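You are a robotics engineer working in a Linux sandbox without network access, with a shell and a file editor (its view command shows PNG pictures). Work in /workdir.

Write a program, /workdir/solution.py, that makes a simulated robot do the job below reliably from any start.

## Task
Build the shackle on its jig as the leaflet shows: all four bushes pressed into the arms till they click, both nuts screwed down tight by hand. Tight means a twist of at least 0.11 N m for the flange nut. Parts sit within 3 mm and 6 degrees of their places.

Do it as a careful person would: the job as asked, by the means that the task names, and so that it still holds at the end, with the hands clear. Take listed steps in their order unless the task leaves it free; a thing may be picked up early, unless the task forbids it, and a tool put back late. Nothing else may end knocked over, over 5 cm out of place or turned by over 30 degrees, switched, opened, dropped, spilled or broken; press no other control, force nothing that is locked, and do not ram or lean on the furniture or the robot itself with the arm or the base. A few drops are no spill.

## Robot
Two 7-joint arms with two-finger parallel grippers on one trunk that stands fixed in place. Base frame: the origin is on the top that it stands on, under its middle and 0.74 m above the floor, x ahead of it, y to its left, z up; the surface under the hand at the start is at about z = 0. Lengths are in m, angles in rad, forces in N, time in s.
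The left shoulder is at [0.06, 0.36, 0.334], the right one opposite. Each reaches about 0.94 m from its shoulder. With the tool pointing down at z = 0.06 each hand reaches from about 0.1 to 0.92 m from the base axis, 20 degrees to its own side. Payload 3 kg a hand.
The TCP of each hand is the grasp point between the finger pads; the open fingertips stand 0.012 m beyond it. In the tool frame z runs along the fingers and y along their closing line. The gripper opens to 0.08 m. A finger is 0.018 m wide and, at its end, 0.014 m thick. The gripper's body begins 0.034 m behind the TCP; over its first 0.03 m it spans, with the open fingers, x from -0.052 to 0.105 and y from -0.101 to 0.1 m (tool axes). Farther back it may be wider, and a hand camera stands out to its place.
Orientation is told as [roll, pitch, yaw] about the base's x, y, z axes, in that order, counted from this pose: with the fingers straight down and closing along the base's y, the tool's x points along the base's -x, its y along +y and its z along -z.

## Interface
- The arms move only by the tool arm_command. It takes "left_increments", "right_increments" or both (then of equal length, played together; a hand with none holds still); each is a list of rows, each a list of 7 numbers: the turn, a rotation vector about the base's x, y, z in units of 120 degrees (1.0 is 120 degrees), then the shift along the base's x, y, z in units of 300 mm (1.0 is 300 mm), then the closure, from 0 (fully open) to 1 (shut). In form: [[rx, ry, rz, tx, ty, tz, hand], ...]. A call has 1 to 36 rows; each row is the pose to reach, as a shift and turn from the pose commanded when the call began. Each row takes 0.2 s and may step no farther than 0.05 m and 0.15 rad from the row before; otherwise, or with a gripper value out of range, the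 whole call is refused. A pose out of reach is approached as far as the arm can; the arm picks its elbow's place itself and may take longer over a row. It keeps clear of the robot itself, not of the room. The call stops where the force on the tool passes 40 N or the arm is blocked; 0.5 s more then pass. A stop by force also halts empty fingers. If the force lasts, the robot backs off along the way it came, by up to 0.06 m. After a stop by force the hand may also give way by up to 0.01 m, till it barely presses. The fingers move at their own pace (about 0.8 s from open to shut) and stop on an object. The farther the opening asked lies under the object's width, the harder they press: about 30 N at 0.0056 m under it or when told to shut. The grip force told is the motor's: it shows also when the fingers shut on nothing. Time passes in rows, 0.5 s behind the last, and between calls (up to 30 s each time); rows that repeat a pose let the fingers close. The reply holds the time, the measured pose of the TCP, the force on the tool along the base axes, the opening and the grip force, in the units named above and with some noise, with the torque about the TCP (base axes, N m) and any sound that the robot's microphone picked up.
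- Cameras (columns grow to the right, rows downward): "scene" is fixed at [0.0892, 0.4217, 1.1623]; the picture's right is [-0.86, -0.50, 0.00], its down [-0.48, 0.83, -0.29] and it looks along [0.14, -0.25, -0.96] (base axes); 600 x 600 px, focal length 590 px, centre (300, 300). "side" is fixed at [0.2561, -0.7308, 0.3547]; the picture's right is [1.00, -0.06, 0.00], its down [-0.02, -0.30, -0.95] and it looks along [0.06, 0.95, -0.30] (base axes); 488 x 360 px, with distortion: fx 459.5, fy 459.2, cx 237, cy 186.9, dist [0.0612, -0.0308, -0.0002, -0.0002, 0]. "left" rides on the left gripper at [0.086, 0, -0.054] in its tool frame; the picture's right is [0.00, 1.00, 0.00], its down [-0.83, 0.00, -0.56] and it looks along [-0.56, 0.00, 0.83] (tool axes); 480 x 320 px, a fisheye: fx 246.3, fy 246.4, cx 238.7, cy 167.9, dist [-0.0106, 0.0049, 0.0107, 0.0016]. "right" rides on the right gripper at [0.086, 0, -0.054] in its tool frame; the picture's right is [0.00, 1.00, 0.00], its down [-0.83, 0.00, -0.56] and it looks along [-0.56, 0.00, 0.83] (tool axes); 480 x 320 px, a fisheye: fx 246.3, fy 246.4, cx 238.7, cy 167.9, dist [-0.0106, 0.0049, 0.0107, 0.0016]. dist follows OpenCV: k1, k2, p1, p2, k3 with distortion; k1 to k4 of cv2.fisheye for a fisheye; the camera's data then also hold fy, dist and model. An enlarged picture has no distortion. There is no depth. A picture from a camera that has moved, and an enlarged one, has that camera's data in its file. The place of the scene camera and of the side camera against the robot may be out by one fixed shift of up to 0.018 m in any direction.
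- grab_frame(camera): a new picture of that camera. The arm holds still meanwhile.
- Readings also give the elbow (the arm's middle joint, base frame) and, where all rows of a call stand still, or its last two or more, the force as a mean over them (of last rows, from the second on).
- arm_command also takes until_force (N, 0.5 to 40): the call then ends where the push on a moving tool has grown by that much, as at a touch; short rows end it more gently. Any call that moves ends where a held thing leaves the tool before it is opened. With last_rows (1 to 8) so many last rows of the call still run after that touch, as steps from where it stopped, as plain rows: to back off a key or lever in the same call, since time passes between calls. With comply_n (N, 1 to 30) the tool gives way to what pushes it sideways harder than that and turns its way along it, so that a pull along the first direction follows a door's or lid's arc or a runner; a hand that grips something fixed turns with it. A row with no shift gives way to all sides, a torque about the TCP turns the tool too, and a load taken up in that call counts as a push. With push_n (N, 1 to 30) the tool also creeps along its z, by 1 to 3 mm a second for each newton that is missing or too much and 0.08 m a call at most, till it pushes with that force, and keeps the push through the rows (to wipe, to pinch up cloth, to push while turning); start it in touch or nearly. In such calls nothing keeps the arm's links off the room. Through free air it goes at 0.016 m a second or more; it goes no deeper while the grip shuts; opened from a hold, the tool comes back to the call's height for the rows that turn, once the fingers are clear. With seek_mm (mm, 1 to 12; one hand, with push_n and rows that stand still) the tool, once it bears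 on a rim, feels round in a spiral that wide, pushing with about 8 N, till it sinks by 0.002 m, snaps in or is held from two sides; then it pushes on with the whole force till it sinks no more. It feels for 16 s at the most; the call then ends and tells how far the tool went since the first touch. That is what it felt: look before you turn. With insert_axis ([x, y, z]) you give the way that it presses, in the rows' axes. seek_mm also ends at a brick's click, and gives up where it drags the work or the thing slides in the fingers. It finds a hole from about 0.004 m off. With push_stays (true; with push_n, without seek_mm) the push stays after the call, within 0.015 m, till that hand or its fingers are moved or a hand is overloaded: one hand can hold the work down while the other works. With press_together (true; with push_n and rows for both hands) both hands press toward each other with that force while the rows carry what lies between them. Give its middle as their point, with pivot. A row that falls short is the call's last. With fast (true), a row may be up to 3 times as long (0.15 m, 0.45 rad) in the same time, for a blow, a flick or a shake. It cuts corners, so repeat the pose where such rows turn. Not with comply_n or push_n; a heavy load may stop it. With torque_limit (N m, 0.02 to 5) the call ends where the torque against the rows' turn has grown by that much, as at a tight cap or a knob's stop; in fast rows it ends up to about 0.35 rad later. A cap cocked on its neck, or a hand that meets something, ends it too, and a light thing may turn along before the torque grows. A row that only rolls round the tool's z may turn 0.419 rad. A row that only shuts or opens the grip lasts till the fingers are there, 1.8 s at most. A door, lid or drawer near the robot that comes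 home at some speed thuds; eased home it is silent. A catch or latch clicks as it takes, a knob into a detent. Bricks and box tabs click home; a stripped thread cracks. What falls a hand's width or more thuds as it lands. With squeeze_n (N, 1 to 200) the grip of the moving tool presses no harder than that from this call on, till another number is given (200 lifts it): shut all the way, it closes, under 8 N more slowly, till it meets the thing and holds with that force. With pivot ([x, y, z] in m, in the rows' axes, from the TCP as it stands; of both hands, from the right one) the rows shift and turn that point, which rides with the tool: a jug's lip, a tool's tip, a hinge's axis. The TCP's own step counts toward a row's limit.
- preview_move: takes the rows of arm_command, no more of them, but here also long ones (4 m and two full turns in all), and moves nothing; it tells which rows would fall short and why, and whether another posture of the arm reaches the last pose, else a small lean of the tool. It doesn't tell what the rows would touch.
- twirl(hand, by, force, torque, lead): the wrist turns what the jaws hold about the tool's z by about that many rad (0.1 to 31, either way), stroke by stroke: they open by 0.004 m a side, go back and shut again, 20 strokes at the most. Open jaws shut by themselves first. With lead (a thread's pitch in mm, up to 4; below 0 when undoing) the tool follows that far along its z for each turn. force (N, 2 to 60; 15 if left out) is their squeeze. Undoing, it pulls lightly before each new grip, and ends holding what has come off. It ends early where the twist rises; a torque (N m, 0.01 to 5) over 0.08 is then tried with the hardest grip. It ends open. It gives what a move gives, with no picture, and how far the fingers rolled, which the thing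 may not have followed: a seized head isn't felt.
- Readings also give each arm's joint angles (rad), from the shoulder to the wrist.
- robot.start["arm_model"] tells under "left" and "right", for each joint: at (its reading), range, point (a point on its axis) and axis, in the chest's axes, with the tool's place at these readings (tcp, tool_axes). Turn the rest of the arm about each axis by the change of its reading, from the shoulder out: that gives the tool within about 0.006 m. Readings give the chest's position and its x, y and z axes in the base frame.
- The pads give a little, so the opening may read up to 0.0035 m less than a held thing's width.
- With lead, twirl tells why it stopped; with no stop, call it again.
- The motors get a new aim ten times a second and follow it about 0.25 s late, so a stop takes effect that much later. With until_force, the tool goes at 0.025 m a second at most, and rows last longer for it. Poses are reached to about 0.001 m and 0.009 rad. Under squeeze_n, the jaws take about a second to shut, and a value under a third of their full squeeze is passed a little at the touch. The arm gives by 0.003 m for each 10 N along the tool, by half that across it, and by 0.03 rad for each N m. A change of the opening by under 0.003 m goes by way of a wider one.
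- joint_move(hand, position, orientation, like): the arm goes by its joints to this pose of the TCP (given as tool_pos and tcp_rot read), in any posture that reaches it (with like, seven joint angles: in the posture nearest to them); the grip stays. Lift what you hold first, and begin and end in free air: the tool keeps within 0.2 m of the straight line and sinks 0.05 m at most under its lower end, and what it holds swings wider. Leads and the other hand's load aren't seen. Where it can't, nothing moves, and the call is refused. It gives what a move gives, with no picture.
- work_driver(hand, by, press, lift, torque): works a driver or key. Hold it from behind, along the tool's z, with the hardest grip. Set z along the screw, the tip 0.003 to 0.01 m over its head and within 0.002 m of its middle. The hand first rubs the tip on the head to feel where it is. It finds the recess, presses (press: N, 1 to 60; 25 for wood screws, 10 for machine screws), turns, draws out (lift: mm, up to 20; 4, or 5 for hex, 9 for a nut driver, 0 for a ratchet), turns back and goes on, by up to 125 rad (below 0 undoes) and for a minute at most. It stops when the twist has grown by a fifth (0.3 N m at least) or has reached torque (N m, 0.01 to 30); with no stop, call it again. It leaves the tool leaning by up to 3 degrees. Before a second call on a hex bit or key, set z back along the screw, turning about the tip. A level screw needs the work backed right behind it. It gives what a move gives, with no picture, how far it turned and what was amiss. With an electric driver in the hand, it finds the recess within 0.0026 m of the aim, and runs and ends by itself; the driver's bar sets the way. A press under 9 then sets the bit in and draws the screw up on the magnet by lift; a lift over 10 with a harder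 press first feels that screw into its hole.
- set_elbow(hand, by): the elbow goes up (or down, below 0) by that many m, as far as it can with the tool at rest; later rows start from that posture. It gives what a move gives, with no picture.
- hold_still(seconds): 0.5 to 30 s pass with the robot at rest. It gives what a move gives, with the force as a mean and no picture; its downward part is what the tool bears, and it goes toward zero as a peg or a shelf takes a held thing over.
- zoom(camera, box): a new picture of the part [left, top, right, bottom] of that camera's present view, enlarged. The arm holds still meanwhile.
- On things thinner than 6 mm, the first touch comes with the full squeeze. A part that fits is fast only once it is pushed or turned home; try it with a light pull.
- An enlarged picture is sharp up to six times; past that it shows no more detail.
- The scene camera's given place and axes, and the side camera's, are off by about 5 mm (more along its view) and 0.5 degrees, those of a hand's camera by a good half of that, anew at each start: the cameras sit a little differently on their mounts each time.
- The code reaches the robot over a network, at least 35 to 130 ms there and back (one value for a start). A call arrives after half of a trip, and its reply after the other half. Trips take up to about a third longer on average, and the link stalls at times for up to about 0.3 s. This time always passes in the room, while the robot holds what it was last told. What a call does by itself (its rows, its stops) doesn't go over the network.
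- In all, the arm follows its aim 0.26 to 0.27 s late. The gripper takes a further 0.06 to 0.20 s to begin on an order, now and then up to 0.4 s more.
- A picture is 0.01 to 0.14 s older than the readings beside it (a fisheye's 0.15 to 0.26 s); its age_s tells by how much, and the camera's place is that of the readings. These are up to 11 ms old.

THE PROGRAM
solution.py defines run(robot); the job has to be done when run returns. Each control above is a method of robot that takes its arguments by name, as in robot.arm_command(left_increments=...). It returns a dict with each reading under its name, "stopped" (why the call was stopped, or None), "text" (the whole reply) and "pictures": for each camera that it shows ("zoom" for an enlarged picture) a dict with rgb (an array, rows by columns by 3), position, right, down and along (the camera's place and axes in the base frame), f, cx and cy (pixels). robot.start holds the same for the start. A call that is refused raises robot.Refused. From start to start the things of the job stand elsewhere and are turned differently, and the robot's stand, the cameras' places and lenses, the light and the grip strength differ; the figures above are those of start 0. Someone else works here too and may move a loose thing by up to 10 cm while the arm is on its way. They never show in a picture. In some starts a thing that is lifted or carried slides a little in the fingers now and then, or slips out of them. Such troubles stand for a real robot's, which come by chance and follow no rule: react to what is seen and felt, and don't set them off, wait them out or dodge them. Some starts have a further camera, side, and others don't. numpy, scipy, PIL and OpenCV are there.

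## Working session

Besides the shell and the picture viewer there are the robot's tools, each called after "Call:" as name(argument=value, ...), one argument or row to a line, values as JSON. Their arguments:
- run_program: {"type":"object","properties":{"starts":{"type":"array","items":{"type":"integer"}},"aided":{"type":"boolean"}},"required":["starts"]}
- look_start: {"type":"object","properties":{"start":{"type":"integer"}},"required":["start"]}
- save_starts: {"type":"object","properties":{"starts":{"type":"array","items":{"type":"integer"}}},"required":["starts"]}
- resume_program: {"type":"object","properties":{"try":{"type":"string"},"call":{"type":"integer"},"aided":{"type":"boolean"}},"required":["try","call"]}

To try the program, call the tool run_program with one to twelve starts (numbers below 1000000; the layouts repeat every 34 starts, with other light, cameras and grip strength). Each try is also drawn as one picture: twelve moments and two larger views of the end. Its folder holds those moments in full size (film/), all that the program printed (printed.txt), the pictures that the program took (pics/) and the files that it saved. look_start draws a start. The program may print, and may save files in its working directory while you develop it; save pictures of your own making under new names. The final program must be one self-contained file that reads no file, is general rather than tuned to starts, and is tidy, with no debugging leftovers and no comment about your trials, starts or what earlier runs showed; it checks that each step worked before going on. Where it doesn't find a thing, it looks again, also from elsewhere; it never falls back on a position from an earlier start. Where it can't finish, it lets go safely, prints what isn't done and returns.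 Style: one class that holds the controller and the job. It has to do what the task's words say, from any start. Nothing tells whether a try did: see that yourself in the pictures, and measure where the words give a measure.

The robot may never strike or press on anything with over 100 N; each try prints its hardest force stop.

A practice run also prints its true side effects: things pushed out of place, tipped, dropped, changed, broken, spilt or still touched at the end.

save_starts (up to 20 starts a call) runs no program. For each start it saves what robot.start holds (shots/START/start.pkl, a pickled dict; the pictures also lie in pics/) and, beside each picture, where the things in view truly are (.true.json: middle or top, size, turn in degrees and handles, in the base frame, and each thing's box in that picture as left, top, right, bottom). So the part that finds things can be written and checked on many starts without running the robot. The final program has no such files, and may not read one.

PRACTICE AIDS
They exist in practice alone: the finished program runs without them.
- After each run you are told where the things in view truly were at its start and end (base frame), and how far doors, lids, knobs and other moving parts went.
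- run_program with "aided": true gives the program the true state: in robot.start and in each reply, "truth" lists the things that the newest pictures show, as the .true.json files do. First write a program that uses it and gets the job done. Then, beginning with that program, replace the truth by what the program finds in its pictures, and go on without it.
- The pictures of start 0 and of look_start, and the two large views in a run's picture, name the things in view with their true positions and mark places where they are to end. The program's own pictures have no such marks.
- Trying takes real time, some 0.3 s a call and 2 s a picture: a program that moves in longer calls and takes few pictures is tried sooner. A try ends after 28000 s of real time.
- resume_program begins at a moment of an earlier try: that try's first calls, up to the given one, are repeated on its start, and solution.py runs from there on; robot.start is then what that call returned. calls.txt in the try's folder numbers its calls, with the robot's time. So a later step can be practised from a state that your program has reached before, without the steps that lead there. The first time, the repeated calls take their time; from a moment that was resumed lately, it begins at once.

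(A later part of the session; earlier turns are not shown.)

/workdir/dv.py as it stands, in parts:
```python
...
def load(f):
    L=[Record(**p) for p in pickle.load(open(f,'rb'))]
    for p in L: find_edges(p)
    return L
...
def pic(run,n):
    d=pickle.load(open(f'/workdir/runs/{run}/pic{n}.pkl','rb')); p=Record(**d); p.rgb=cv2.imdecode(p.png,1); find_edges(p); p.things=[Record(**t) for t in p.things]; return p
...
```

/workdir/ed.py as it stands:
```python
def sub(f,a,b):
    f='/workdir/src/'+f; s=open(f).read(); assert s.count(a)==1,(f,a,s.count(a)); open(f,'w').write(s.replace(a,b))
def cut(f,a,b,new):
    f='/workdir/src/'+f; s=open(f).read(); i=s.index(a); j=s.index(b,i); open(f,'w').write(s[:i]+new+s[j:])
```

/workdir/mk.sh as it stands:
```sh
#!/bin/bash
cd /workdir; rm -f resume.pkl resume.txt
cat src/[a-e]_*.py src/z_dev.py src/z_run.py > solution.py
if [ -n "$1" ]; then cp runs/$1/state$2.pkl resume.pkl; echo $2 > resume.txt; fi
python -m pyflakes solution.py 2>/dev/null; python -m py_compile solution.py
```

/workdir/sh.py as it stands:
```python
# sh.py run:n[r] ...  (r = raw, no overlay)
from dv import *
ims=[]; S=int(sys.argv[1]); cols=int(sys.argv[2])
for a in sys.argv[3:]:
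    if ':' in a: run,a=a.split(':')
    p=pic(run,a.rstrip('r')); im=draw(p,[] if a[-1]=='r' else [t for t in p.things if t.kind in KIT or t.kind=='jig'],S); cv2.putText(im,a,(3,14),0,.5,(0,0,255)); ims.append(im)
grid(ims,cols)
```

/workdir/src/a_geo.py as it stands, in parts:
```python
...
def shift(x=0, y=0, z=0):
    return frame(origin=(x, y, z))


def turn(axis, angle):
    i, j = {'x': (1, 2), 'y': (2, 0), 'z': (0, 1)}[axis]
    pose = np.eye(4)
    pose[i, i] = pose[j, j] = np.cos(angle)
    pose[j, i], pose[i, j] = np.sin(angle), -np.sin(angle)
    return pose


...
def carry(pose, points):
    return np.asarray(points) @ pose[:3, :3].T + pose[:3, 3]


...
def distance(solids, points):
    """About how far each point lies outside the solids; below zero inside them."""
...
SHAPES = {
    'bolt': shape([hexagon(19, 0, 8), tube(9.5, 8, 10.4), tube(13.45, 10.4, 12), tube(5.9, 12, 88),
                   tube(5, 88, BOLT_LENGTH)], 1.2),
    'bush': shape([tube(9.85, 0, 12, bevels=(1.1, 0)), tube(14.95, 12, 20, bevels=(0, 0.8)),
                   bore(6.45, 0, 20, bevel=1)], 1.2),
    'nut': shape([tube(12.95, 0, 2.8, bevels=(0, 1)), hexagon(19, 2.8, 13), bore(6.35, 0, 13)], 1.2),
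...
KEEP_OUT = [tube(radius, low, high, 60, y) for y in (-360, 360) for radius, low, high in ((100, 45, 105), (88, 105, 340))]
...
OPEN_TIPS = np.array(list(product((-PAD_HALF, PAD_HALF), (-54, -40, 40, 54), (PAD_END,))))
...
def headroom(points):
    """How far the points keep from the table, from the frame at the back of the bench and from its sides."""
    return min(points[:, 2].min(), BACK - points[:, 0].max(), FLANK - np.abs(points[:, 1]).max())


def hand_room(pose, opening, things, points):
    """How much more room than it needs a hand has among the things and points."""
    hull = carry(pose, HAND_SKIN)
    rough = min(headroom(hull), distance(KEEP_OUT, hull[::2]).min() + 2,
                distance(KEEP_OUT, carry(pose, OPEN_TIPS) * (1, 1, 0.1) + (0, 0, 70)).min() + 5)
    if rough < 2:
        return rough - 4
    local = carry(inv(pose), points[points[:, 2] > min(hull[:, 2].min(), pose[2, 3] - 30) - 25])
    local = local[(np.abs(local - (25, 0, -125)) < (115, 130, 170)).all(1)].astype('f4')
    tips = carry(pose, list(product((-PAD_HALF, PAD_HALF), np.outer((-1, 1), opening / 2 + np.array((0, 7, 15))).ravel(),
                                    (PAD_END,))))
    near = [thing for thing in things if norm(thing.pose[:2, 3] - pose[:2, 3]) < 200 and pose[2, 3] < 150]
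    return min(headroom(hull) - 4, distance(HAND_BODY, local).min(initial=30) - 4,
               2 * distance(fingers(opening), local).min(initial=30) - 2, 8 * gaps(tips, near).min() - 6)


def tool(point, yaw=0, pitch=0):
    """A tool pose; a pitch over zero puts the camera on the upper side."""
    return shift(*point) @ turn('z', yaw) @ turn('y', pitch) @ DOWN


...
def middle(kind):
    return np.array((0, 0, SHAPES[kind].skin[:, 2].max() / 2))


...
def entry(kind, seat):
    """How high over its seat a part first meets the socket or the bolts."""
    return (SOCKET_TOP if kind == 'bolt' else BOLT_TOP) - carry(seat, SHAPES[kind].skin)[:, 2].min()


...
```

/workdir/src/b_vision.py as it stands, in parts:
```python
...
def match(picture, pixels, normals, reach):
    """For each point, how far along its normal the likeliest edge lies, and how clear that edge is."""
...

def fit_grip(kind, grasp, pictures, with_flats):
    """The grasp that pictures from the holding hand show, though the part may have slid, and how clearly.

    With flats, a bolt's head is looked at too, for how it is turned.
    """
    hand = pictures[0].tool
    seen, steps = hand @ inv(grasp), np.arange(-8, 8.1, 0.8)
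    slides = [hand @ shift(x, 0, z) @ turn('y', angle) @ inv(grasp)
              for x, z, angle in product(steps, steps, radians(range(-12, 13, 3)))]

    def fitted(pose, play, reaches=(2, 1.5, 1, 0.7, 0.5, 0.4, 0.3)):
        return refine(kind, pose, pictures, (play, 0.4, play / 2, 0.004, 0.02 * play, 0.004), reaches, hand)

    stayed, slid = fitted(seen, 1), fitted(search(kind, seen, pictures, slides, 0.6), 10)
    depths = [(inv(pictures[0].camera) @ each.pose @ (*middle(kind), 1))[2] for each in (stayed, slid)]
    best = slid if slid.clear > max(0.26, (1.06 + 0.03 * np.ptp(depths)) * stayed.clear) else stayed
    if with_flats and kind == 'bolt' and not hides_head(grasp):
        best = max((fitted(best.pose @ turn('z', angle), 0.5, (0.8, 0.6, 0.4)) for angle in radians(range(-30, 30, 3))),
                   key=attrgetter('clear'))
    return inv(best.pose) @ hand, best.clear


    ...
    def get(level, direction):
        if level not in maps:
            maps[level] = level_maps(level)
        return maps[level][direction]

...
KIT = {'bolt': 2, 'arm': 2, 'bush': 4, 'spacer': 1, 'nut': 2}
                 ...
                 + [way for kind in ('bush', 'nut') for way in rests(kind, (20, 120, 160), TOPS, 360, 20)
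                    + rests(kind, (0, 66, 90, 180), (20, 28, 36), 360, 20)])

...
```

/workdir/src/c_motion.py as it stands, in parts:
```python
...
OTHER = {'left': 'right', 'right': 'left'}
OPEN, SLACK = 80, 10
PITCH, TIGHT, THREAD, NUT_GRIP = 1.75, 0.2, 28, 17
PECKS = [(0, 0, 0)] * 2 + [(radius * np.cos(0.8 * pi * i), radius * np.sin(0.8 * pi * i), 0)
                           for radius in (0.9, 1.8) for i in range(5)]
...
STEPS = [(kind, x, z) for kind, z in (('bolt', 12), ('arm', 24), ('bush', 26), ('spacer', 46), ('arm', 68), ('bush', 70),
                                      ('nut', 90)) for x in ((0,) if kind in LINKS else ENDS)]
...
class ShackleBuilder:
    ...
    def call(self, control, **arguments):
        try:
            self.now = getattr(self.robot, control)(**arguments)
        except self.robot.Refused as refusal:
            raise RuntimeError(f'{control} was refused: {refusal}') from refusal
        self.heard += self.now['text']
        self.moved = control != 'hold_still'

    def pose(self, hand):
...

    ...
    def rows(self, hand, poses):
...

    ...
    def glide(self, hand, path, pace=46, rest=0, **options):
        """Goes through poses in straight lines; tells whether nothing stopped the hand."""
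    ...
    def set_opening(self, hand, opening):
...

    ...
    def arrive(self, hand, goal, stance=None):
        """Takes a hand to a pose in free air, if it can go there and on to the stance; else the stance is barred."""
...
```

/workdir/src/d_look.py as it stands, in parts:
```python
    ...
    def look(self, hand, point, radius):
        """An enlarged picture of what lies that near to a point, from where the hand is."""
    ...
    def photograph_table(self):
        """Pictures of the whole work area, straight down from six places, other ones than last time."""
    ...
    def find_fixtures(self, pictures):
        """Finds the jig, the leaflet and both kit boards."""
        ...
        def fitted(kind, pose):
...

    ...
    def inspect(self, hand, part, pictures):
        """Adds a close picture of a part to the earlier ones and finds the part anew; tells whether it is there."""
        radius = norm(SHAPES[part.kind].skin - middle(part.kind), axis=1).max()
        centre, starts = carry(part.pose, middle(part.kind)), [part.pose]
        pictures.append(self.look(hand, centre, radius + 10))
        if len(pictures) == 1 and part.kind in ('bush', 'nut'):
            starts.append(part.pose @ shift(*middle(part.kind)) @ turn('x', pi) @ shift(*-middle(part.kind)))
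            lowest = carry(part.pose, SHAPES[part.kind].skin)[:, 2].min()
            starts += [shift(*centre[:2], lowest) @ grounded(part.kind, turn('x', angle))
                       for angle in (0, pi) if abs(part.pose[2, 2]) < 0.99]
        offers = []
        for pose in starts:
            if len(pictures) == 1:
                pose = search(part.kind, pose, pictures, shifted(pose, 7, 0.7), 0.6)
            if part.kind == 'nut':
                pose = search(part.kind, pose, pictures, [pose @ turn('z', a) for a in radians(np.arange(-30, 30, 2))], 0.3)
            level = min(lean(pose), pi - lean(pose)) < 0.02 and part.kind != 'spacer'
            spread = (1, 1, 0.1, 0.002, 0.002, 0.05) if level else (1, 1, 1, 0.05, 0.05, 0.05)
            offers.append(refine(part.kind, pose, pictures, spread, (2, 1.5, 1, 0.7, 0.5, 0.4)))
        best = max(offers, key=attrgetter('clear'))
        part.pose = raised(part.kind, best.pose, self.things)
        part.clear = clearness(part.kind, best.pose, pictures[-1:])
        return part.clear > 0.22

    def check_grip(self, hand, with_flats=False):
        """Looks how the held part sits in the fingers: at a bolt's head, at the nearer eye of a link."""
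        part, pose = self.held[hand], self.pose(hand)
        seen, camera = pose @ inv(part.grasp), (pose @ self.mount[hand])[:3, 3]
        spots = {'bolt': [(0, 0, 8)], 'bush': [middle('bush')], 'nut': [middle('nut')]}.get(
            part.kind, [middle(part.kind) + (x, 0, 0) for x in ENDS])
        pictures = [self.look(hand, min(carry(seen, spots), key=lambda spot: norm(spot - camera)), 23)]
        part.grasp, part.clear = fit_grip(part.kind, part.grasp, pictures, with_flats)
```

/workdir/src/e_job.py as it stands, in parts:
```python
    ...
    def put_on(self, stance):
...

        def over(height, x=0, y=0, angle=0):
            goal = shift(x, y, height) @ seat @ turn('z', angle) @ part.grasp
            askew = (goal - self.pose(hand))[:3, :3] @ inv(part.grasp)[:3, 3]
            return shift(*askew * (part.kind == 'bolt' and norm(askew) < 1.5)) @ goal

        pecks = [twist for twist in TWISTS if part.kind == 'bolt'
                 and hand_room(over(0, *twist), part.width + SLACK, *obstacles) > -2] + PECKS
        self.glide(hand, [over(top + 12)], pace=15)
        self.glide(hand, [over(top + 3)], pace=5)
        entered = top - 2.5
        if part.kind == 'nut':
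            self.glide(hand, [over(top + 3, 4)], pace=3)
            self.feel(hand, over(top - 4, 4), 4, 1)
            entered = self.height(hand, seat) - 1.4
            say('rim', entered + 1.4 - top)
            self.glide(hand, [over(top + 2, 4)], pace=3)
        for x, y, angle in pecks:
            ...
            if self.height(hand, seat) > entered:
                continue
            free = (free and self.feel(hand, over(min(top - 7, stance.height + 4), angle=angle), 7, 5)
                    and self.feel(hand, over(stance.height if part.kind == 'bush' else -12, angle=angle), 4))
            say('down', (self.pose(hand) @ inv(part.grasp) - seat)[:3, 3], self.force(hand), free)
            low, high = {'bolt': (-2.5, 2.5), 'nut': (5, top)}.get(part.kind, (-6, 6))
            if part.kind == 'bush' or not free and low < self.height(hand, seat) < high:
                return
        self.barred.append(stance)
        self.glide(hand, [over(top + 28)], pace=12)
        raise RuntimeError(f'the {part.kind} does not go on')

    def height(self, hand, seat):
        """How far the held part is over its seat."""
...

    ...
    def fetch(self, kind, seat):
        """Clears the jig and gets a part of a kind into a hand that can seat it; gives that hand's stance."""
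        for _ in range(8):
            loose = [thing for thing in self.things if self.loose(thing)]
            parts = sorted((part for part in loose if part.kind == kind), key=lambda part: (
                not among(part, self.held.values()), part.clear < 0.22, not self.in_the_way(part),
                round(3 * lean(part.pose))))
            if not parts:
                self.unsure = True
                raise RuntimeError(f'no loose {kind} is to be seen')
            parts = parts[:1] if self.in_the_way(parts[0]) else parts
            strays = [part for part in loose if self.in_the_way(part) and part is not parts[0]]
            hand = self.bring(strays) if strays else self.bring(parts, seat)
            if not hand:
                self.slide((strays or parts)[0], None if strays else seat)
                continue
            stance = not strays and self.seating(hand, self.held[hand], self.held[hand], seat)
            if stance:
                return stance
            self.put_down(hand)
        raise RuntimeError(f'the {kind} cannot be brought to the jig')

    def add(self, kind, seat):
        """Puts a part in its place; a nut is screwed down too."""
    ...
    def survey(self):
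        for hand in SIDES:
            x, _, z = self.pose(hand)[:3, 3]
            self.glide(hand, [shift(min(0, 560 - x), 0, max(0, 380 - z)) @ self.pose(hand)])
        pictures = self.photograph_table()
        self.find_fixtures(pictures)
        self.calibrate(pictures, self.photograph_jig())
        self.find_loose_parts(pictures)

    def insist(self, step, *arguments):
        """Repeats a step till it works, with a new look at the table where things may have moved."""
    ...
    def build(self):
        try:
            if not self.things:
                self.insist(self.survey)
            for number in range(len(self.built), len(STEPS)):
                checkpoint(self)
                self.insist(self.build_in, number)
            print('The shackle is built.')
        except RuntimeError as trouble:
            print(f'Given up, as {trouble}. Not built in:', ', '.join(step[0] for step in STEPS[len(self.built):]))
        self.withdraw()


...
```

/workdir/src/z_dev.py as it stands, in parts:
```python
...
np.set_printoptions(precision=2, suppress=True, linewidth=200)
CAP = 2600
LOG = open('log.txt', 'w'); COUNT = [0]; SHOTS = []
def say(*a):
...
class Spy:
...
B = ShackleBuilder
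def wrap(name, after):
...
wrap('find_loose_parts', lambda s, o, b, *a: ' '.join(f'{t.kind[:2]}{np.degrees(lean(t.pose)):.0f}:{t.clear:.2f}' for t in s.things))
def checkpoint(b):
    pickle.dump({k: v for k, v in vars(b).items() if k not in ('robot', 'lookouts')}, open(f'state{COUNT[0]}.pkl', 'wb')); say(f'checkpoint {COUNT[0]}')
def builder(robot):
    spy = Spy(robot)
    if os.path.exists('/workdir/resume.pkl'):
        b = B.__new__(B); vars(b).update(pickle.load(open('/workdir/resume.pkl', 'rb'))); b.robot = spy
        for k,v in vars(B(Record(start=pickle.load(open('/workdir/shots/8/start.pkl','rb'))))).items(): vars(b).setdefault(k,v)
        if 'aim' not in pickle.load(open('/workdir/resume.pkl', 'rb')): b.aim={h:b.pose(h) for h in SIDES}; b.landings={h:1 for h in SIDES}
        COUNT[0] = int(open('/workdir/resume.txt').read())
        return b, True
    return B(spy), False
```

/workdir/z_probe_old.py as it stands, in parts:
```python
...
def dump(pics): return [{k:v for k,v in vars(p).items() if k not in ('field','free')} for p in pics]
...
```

```bash
cd /workdir && sed -n 3,27p runs/038_start97/log.txt | cut -c1-150; sed -n 66,90p runs/038_start97/texts.txt | cut -c1-260; echo; awk '$1>=224 && $1<=233' runs/038_start100/texts.txt | cut -c1-260;  awk '$1>=450 && $1<=460' runs/038_start100/texts.txt | cut -c1-260; echo; awk '$1>=167 && $1<=171 || $1>=246 && $1<=256' runs/038_start101/texts.txt | cut -c1-330
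```

```text
checkpoint 99
#99 t123 c0.5 plan_pick left w12 tilt10 rel10 cost1.19
#104 t150 c0.1 inspect bolt [392.03 225.9    0.  ] lean0.0 yaw16.0 d[0.51 0.01 0.  ] clear0.42
#104 t150 c0.5 plan_pick left w12 tilt10 rel10 cost0.34
#109 t155 c0.1 inspect bolt [391.98 225.86   0.  ] lean0.0 yaw15.8 d[-0.04 -0.04 -0.  ] clear0.38
#109 t155 c0.6 plan_pick left w12 tilt10 rel10 cost0.35
#115 t162 c0.0 take bolt True 11.4
checkpoint 116
#120 t167 c0.6 check_grip [ 0.12 -0.44  0.1 ] [ -3.6  -0.  -20.7] clear0.47
#124 t172 c0.7 check_grip [ 0.18  0.08 -0.04] [-1.7  0.1 -8.8] clear0.08
peck [0. 0. 0.] 6.7 [ 2.59 -1.83] [ 0.8 -2.1  0. ]
peck [0.   0.   0.12] 6.6 [ 1.79 -0.82] [ 2.5 -0.1  0.9]
peck [ 0.    0.   -0.12] 6.1 [ 0.44 -0.43] [-0.3 -1.   1.4]
peck [0.   0.   0.24] 5.8 [ 1.09 -0.67] [ 0.4 -0.5  0.9]
peck [ 0.    0.   -0.24] 5.6 [ 1.74 -1.57] [ 0.6 -1.5  0.2]
peck [0.   0.   0.37] 5.3 [-0.69  0.38] [ 0.8 -0.5  0.4]
peck [ 0.    0.   -0.37] 4.9 [-0.26  0.32] [0.5 0.8 0.6]
peck [0.   0.   0.49] 4.9 [-0.98 -0.43] [-0.2  0.6  0.6]
peck [ 0.    0.   -0.49] 4.5 [ 0.49 -0.52] [ 1.2 -2.6  0.7]
peck [0.   0.   0.61] 4.6 [-0.27 -0.16] [1.4 0.1 0.1]
peck [ 0.    0.   -0.61] 4.3 [ 0.68 -0.63] [ 0.2 -2.3  0.4]
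peck [0.   0.   0.73] 4.3 [ 0.39 -0.31] [2.5 1.5 1.1]
peck [ 0.    0.   -0.73] 4.2 [ 0.15 -0.69] [-1.  -2.9  0.7]
peck [0.   0.   0.86] 4.4 [ 0.34 -0.33] [2.2 1.7 0.9]
peck [ 0.    0.   -0.86] 4.1 [0.19 0.01] [-0.3 -3.   1.1]
107 arm_command {'left_increments': 2} 153.7 left [399.4 223.5 103.1] [0.3, 0.2, -0.3] 0.0226 
108 hold_still {'seconds': 0.5} 154.7 right [ 140.8 -819.3  398.8] [-0.1, -0.9, -0.4] 0.0801 
110 preview_move ok
111 arm_command {'left_increments': 2} 156.5 left [399.4 223.5 103.1] [-0.2, 0.2, -0.7] 0.0226 
112 arm_command {'left_increments': 8, 'until_force': 6} 158.7 left [392.  224.4  62.7] [0.0, -0.4, -0.9] 0.0226 
113 arm_command {'left_increments': 2} 159.7 left [393.9 225.9  73. ] [1.0, -0.1, -0.8] 0.0226 
114 arm_command {'left_increments': 2, 'until_force': 6} 160.7 left [392.8 225.   64.7] [-0.4, 0.4, 0.3] 0.0226 
115 arm_command {'left_increments': 2} 161.8 left [392.9 225.1  64.9] [0.3, -0.4, 0.5] 0.0114 
116 arm_command {'left_increments': 2} 162.8 left [392.5 224.7  79.6] [-0.1, 0.3, -1.0] 0.0114 
117 preview_move ok
118 arm_command {'left_increments': 12} 166.3 left [299.3  42.7 113.2] [0.6, -0.7, -1.2] 0.0114 
119 hold_still {'seconds': 0.5} 167.4 right [ 140.3 -819.7  398.8] [0.2, -0.8, -0.2] 0.0801 
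121 preview_move ok
122 arm_command {'left_increments': 11} 171.2 left [301.2  44.8 113.1] [-0.2, -0.5, 0.4] 0.0108 
123 hold_still {'seconds': 0.5} 172.2 right [ 140.5 -819.6  398.8] [-0.3, 0.4, 0.1] 0.0801 
125 preview_move ok
126 arm_command {'left_increments': 6} 175.1 left [301.1  44.4 113.8] [0.3, -0.5, 1.1] 0.0108 
127 arm_command {'left_increments': 2} 176.1 left [304.2  42.3 104.9] [2.2, -0.1, 18.6] 0.0107 
128 arm_command {'left_increments': 4} 177.5 left [300.3  44.8  91.5] [-1.1, 0.1, 0.0] 0.0111 stopped in row 4 (left hand): the force on the tool passed its limit at 40 N (the readings are from after the stop); the commanded pose is now the measured one
129 arm_command {'left_increments': 2} 178.5 left [302.   43.6  91.4] [-2.0, 2.3, 10.7] 0.0111 
130 arm_command {'left_increments': 10, 'until_force': 7} 180.1 left [302.9  42.9  91.4] [0.8, -2.1, 0.0] 0.0111 stopped in row 5 (left hand): the force on the tool changed by as much as was asked; the commanded pose now lies on the row's line, as far along as
131 arm_command {'left_increments': 2} 181.2 left [302.7  43.7  91.4] [-0.2, -0.9, 13.8] 0.0111 
132 arm_command {'left_increments': 10, 'until_force': 7} 182.8 left [301.6  44.3  91.3] [2.5, -0.1, 0.9] 0.0111 stopped in row 6 (left hand): the force on the tool changed by as much as was asked; the commanded pose now lies on the row's line, as far along as
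133 arm_command {'left_increments': 2} 183.8 left [300.4  44.7  90.7] [-2.1, 1.1, 10.9] 0.0112 
134 arm_command {'left_increments': 10, 'until_force': 7} 185.1 left [300.7  44.3  90.8] [-0.3, -1.0, 1.4] 0.0112 stopped in row 3 (left hand): the force on the tool changed by as much as was asked; the commanded pose now lies on the row's line, as far along a

224 arm_command {'right_increments': 7} 369.8 right [ 328.7 -509.6   61.3] [-0.1, 0.7, 1.1] 0.0405 
225 hold_still {'seconds': 0.5} 370.9 right [ 328.7 -509.6   61.3] [0.0, 0.5, -0.3] 0.0405 
227 preview_move ok
228 arm_command {'right_increments': 2} 373.0 right [ 329.1 -510.7   60.2] [-0.5, 0.5, 0.6] 0.0405 
229 arm_command {'right_increments': 8, 'until_force': 6} 375.2 right [ 329.  -497.    22.4] [-0.1, 0.2, -0.1] 0.0405 
230 arm_command {'right_increments': 2} 376.9 right [ 329.  -497.    22.4] [-0.4, 0.3, -0.1] 0.0 
231 arm_command {'right_increments': 2} 378.3 right [ 329.  -497.    22.4] [0.6, 0.3, 0.5] 0.0399 
232 arm_command {'right_increments': 4} 379.7 right [ 328.2 -511.    59.2] [-0.3, -0.5, -0.7] 0.0399 
233 preview_move ok
450 arm_command {'right_increments': 6} 751.4 right [ 221.  -401.9   47.5] [0.3, -0.1, 0.3] 0.0399 
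451 hold_still {'seconds': 0.5} 752.5 right [ 221.  -401.9   47.5] [0.5, -0.2, -0.7] 0.0399 
453 preview_move ok
454 arm_command {'right_increments': 2} 755.7 right [ 221.  -401.9   47.5] [0.4, -0.2, -0.1] 0.0399 
455 arm_command {'right_increments': 9, 'until_force': 6} 758.4 right [ 192.2 -401.7   22.9] [0.1, -0.2, 0.9] 0.0399 stopped in row 9 (right hand): the force on the tool changed by as much as was asked; the commanded pose now lies on the row's line, as far alo
456 arm_command {'right_increments': 1} 759.2 right [ 197.7 -401.2   26.5] [0.4, -0.2, 0.0] 0.0399 
457 arm_command {'right_increments': 2, 'until_force': 6} 760.5 right [ 192.3 -402.4   22.7] [0.5, -0.1, 0.7] 0.0399 stopped in row 2 (right hand): the force on the tool changed by as much as was asked; the commanded pose now lies on the row's line, as far alo
458 arm_command {'right_increments': 1} 761.4 right [ 197.2 -402.4   27.2] [-0.1, 0.3, -0.6] 0.0399 
459 arm_command {'right_increments': 2, 'until_force': 6} 762.7 right [ 191.6 -402.    22.7] [0.1, -0.2, 1.1] 0.0399 stopped in row 2 (right hand): the force on the tool changed by as much as was asked; the commanded pose now lies on the row's line, as far alo
460 arm_command {'right_increments': 4} 764.1 right [ 221.6 -402.8   47.8] [-0.2, 0.5, 0.3] 0.0399 

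167 arm_command {'left_increments': 2} 228.2 left [473.4 -53.7  79.1] [0.2, 0.5, -0.4] 0.0113 
168 preview_move left hand would fall short: row 9, 10, 11, 12, 13 (row 9: joint 1 at its end (1 is at the shoulder); short by 0.041 m and 0.14 rad; another posture of the arm reaches the last pose)
169 preview_move left hand would fall short: row 9, 10, 11, 12, 13 (row 9: joint 1 at its end (1 is at the shoulder); short by 0.064 m and 0.244 rad; another posture of the arm reaches the last pose)
170 preview_move left hand would fall short: row 9, 10, 11, 12, 13 (row 9: joint 1 at its end (1 is at the shoulder); short by 0.05 m and 0.192 rad; another posture of the arm reaches the last pose)
171 preview_move left hand would fall short: row 10, 11, 12, 13 (row 10: joint 1 at its end (1 is at the shoulder); short by 0.061 m and 0.314 rad; another posture of the arm reaches the last pose)
246 preview_move left hand would fall short: row 9, 10, 11, 12 (row 9: joint 1 at its end (1 is at the shoulder); short by 0.042 m and 0.14 rad; another posture of the arm reaches the last pose)
247 preview_move left hand would fall short: row 9, 10, 11, 12 (row 9: joint 1 at its end (1 is at the shoulder); short by 0.042 m and 0.14 rad; another posture of the arm reaches the last pose)
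248 preview_move left hand would fall short: row 9, 10, 11, 12, 13 (row 9: joint 1 at its end (1 is at the shoulder); short by 0.043 m and 0.209 rad; another posture of the arm reaches the last pose)
249 preview_move left hand would fall short: row 9, 10, 11, 12, 13, 14 (row 9: joint 1 at its end (1 is at the shoulder); short by 0.029 m and 0.14 rad; another posture of the arm reaches the last pose)
250 preview_move left hand would fall short: row 9, 10, 11, 12, 13, 14 (row 9: joint 1 at its end (1 is at the shoulder); short by 0.018 m and 0.087 rad; another posture of the arm reaches the last pose)
251 preview_move left hand would fall short: row 10, 11, 12, 13 (row 10: joint 1 at its end (1 is at the shoulder); short by 0.064 m and 0.454 rad; another posture of the arm reaches the last pose)
252 preview_move left hand would fall short: row 9, 10, 11, 12, 13, 14 (row 9: joint 1 at its end (1 is at the shoulder); short by 0.037 m and 0.192 rad; another posture of the arm reaches the last pose)
253 preview_move left hand would fall short: row 9, 10, 11, 12, 13, 14 (row 9: joint 1 at its end (1 is at the shoulder); short by 0.006 m and 0.035 rad; another posture of the arm reaches the last pose)
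254 preview_move left hand would fall short: row 9, 10, 11, 12, 13 (row 9: joint 1 at its end (1 is at the shoulder); short by 0.071 m and 0.367 rad; another posture of the arm reaches the last pose)
255 preview_move left hand would fall short: row 10, 11, 12, 13, 14 (row 10: joint 1 at its end (1 is at the shoulder); short by 0.031 m and 0.192 rad; another posture of the arm reaches the last pose)
256 preview_move left hand would fall short: row 9, 10, 11, 12, 13, 14 (row 9: joint 1 at its end (1 is at the shoulder); short by 0.037 m and 0.192 rad; another posture of the arm reaches the last pose)
```

```bash
cd /workdir && python sh.py 400 4 038_start97:120 124 187 192; grep -h "check_grip" runs/03[578]*/log.txt | sed 's/.*check_grip//' | awk '{print}' | python -c "
import sys,re,numpy as np
A=[]
for l in sys.stdin:
    v=[float(x) for x in re.findall(r'-?\d+\.?\d*(?:e-?\d+)?',l)]
    if len(v)==7: A.append(v)
A=np.array(A); d=np.linalg.norm(A[:,:3],axis=1); print(len(A),(d>2).sum()); np.set_printoptions(suppress=True,precision=2)
print(A[(d>3)|(A[:,6]<.25)])"
```

```text
408 19
[[-1.76 -0.01  5.63  0.   -0.3  -0.    0.34]
 [-2.84  0.    1.12 -0.   -0.1  -0.    0.44]
 [ 0.23 -0.02  3.18  0.   -4.7   0.    0.62]
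 [-0.26 -0.02  3.23 -0.   -1.    0.    0.55]
 [-0.01 -0.37  0.09  0.   -0.5  -0.1   0.09]
 [ 2.64  0.21  1.73 -0.    0.6   0.    0.57]
 [-0.31  0.09  4.62  0.   -0.7  -0.    0.3 ]
 [ 0.6  -0.01  5.09 -0.   -1.    0.    0.56]
 [-1.37 -0.04  2.69 -0.   -0.5  -0.    0.5 ]
 [ 0.16 -0.03  0.08  0.    0.3   0.    0.14]
 [ 0.13 -0.08  0.09 -0.   -0.   -0.    0.18]
 [-2.35  0.09  2.95 -0.   -0.7  -0.    0.54]
 [-0.54 -0.01  4.06 -0.1  -0.8  -0.    0.35]
 [ 0.05 -0.03  3.1  -0.   -1.9  -0.    0.27]
 [ 0.21  0.04  6.46  0.    1.5   0.1   0.33]
 [ 0.18  0.08 -0.04 -1.7   0.1  -8.8   0.08]
 [-3.14 -0.2  12.26 -0.5   5.9  -3.    0.47]
 [-0.71 -0.03  3.39  0.   -2.7  -0.    0.39]]
```

View /workdir/v/a.png

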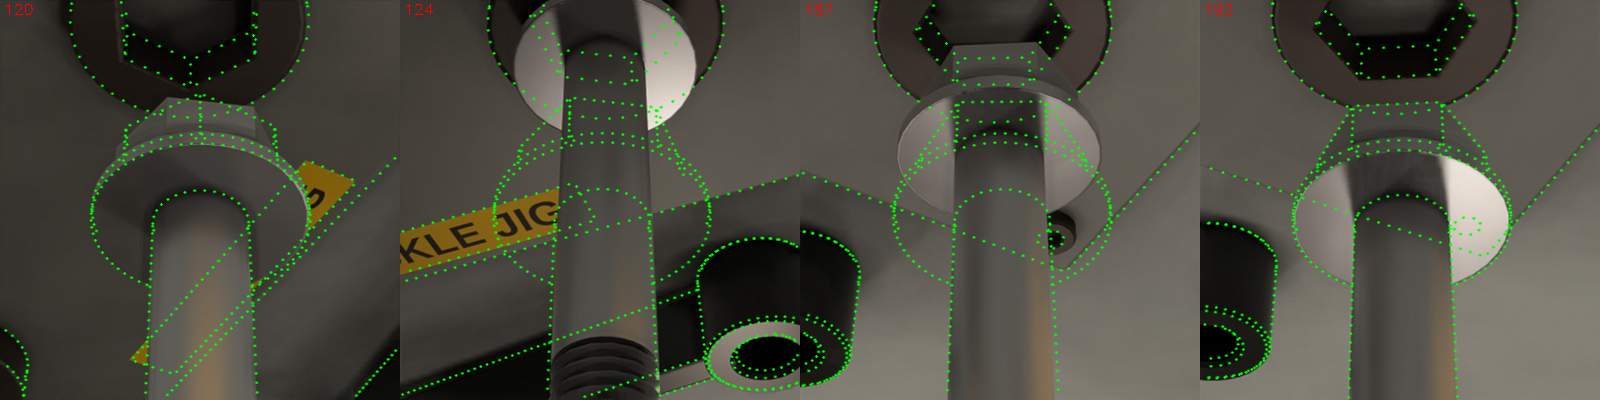

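```bash
cd /workdir && cp -r src src_038 && cat > e2.py <<'E'
from ed import *
cut('b_vision.py','def fit_grip(','    def fitted(pose, play','''def fit_grip(kind, grasp, pictures, reach, with_flats):
    """The grasp that pictures from the holding hand show, though the part may have slid that far, and how clearly.

    With flats, a bolt's head is looked at too, for how it is turned.
    """
    hand = pictures[0].tool
    seen = hand @ inv(grasp)
    slides = [hand @ shift(x, 0, z) @ turn('y', angle) @ inv(grasp) for x, z, angle in
              product(np.arange(-8, 8.1, 0.8), np.arange(-8, reach + 0.1, 0.8), radians(range(-12, 13, 3)))]

''')
cut('d_look.py',"        pictures = [self.look(hand, min(carry(seen, spots)","\n",'''        for reach in (8, 30, 8):
            spot = min(carry(pose @ inv(part.grasp), spots), key=lambda each: norm(each - camera))
            picture = self.look(hand, spot, 15 + reach)
            part.grasp, part.clear = fit_grip(part.kind, part.grasp, [picture], reach, with_flats)
            if reach == 8 and part.clear > SEEN:
                break''')
sub('d_look.py',"\n        part.grasp, part.clear = fit_grip(part.kind, part.grasp, pictures, with_flats)","")
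sub('d_look.py',"        seen, camera = pose @ inv(part.grasp), (pose @ self.mount[hand])[:3, 3]\n","        camera = (pose @ self.mount[hand])[:3, 3]\n")
sub('d_look.py',"return part.clear > 0.22","return part.clear > SEEN")
sub('e_job.py',"part.clear < 0.22","part.clear < SEEN")
sub('c_motion.py',"OPEN, SLACK = 80, 10\n","OPEN, SLACK = 80, 10\nSEEN = 0.22\n")
sub('b_vision.py',"(0, 66, 90, 180), (20, 28, 36), 360, 20)","(0, 66, 90, 180), (20, 28, 38, 82), 360, 20)")
cut('e_job.py',"        self.glide(hand, [over(top + 12)], pace=15)\n","        self.barred.append(stance)\n        self.glide(hand, [over(top + 28)]",'''        self.unsure, entered = not self.feel(hand, over(top + 3), 7, 5), top - 2.5
        if part.kind == 'nut' and not self.unsure:
            self.glide(hand, [over(top + 3, 4)], pace=3)
            self.feel(hand, over(top - 4, 4), 4, 1)
            entered = self.height(hand, seat) - 1.4
            self.glide(hand, [over(top + 2, 4)], pace=3)
        while pecks and not self.unsure:
            x, y, angle = pecks.pop(0)
            self.glide(hand, [over(top + 2, x, y, angle)], pace=3)
            free = self.feel(hand, over(top - 7, x, y, angle), 7, 1)
            self.unsure = self.height(hand, seat) > top + 4
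            if self.height(hand, seat) > entered:
                continue
            free = (free and self.feel(hand, over(min(top - 7, stance.height + 4), angle=angle), 7, 5)
                    and self.feel(hand, over(stance.height if part.kind == 'bush' else -12, angle=angle), 4))
            low, high = {'bolt': (-2.5, 2.5), 'nut': (5, top)}.get(part.kind, (-6, 6))
            if part.kind == 'bush' or not free and low < self.height(hand, seat) < high:
                return
''')
import re
s=open('/workdir/src/e_job.py').read()
s=''.join(l for l in s.splitlines(True) if not re.match(r'\s*(say|checkpoint)\(',l))
open('/workdir/src/e_job.py','w').write(s)
sub('e_job.py','''            if not self.things:
                self.insist(self.survey)
            for number in range(len(self.built), len(STEPS)):
''','''            self.insist(self.survey)
            for number in range(len(STEPS)):
''')
sub('e_job.py','''        pictures = self.photograph_table()
        self.find_fixtures(pictures)
''','''        pictures = self.photograph_table()
        if len(pictures) < 16:
            raise RuntimeError('too little of the table has been seen')
        self.find_fixtures(pictures)
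''')
sub('a_geo.py','''    rough = min(headroom(hull), distance(KEEP_OUT, hull[::2]).min() + 2,
                distance(KEEP_OUT, carry(pose, OPEN_TIPS) * (1, 1, 0.1) + (0, 0, 70)).min() + 5)
''','''    rough = min(headroom(hull), distance(KEEP_OUT, hull[::2]).min() + 2, base_room(carry(pose, OPEN_TIPS)))
''')
sub('a_geo.py','''def hand_room(''','''def base_room(tips):
    """How far fingertips keep outside the ring round each arm's base that the robot bars them from."""
    tips = tips[tips[:, 2] < 350]
    return np.hypot(tips[:, 0] - 60, np.abs(tips[:, 1]) - 360).min(initial=200) - 95


def hand_room(''')
E
python e2.py; python - <<'E'
s=open('/workdir/src/z_dev.py').read()
i=s.index('def checkpoint(b)')
s=s[:i]+'''def checkpoint(b):
    pickle.dump({k: v for k, v in vars(b).items() if k not in ('robot', 'lookouts')}, open(f'state{COUNT[0]}.pkl', 'wb')); say(f'checkpoint {COUNT[0]}')
FIRST = [0]
_build_in, _feel, _twirl, _hover = B.build_in, B.feel, B.twirl, B.hover
def build_in(self, number):
    if number < FIRST[0]: return
    checkpoint(self)
    try: return _build_in(self, number)
    except RuntimeError as e:
        say(f'#{COUNT[0]} TROUBLE step {number}', e); raise
B.build_in = build_in
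def feel(self, hand, goal, force, pace=1.2):
    out = _feel(self, hand, goal, force, pace)
    p = self.held[hand]; T = self.pose(hand) @ inv(p.grasp) if p else self.pose(hand)
    if not out: say(f'  #{COUNT[0]} touch{force}', (inv(self.jig) @ T)[:3, 3], 'miss', (self.pose(hand) - goal)[:3, 3])
    return out
B.feel = feel
wrap('twirl', lambda s, o, b, h, a: f'{(inv(s.jig) @ s.pose(h))[:3, 3]} {o}')
STRESS = os.path.exists('/workdir/stress.txt'); DROPPED = set()
def hover(self, stance):
    hand, part, n = stance.hand, self.held[stance.hand], len(self.built)
    rng = np.random.default_rng([n, int(abs(self.jig[1, 3]) * 1000)])
    if STRESS and n not in DROPPED and rng.random() < float(open('/workdir/stress.txt').read()):
        DROPPED.add(n); r = rng.choice((0, 1, 1)) * rng.uniform(3, 60); a = rng.uniform(0, 7)
        off = shift(r * np.cos(a), r * np.sin(a), rng.uniform(0, 25))
        up = max(0, 115 - carry(stance.seat, SHAPES[part.kind].skin)[:, 2].min() - entry(part.kind, stance.seat) - 28) * (r > 0 and n > 0)
        if self.arrive(hand, off @ shift(z=entry(part.kind, stance.seat) + 28 + up - stance.height) @ stance.pose):
            say(f'#{COUNT[0]} DROP step {n} {part.kind}', off[:3, 3])
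            self.opening[hand] = part.width + 30
            self.call('arm_command', **self.rows(hand, [self.aim[hand]] * 6))
            self.set_opening(hand, 0)
    return _hover(self, stance)
B.hover = hover
def builder(robot):
    spy = Spy(robot)
    if os.path.exists('/workdir/resume.pkl'):
        b = B.__new__(B); vars(b).update(pickle.load(open('/workdir/resume.pkl', 'rb'))); b.robot = spy
        for k,v in vars(B(Record(start=pickle.load(open('/workdir/shots/8/start.pkl','rb'))))).items(): vars(b).setdefault(k,v)
        COUNT[0] = int(open('/workdir/resume.txt').read()); FIRST[0] = len(b.built); b.survey = lambda: None
        return b, True
    return B(spy), False
'''
s=s.replace('CAP = 2600','CAP = 4500')
open('/workdir/src/z_dev.py','w').write(s)
E
./mk.sh; cat > s25.py <<'E'
from s18 import *
for run in sorted(os.listdir('runs')):
    if run[:3] not in('035','037','038'): continue
    for l in open(f'runs/{run}/log.txt'):
        if 'check_grip' in l and 'clear' in l and float(l.split('clear')[1])<0.3:
            n=int(l.split()[0][1:]); p=pic(run,n); t=min((t for t in p.things if t.kind in KIT),key=lambda t:norm(carry(t.pose,middle(t.kind))-p.tool[:3,3]))
            g=inv(t.pose)@p.tool; out=[]
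            for reach in (8,30):
                t0=time.time(); g2,c=fit_grip(t.kind,g,[p],reach,False); out.append(f'{(inv(g2)@g)[:3,3]} {c:.2f} {time.time()-t0:.1f}s')
            print(run,n,t.kind,l.split('clear')[1].strip(),out)
E
python s25.py
```

```text
035_start43 351 spacer 0.27 ['[ 0.24 -0.13 -0.06] 0.27 0.5s', '[ 0.24 -0.13 -0.06] 0.27 0.7s']
035_start44 288 spacer 0.28 ['[0.7  0.22 0.05] 0.28 0.5s', '[0.7  0.22 0.05] 0.28 1.0s']
035_start53 350 spacer 0.29 ['[ 0.15 -0.03  0.19] 0.29 0.5s', '[ 0.15 -0.03  0.19] 0.29 0.7s']
035_start61 442 spacer 0.09 ['[-0.01 -0.37  0.09] 0.09 0.3s', '[-0.01 -0.37  0.09] 0.09 0.5s']
035_start64 238 bolt 0.28 ['[ 0.02  0.03 -0.19] 0.28 0.4s', '[ 0.02  0.03 -0.19] 0.28 0.7s']
035_start64 405 spacer 0.28 ['[-0.16  0.05  0.11] 0.28 0.4s', '[-0.16  0.05  0.11] 0.28 0.7s']
037_start69 343 spacer 0.29 ['[0.06 0.03 0.29] 0.29 0.3s', '[0.06 0.03 0.29] 0.29 0.8s']
037_start84 492 spacer 0.29 ['[ 0.33 -0.02  0.39] 0.29 0.3s', '[ 0.33 -0.02  0.39] 0.29 0.6s']
037_start88 119 spacer 0.28 ['[0.17 0.07 0.15] 0.28 0.4s', '[0.17 0.07 0.15] 0.28 0.7s']
037_start88 182 bolt 0.14 ['[ 0.16 -0.03  0.08] 0.14 0.3s', '[ 0.16 -0.03  0.08] 0.14 0.7s']
037_start88 345 spacer 0.28 ['[-0.14  0.09  0.17] 0.28 0.3s', '[-0.14  0.09  0.17] 0.28 0.7s']
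038_start75 214 bolt 0.18 ['[ 0.13 -0.08  0.09] 0.18 0.4s', '[ 0.13 -0.08  0.09] 0.18 0.8s']
038_start92 834 spacer 0.27 ['[ 0.05 -0.03  3.1 ] 0.27 0.3s', '[ 0.05 -0.03  3.1 ] 0.27 0.8s']
038_start97 124 bolt 0.08 ['[ 0.2   0.22 -0.03] -0.09 0.4s', '[ 5.79  0.25 31.61] 0.48 0.9s']
```

```bash
cd /workdir && sed -i 's/for reach in (8, 30, 8):/for reach in (8, 40, 8):/' src/d_look.py && echo 0.45 > stress.txt && ./mk.sh
```

```text
(no output)
```

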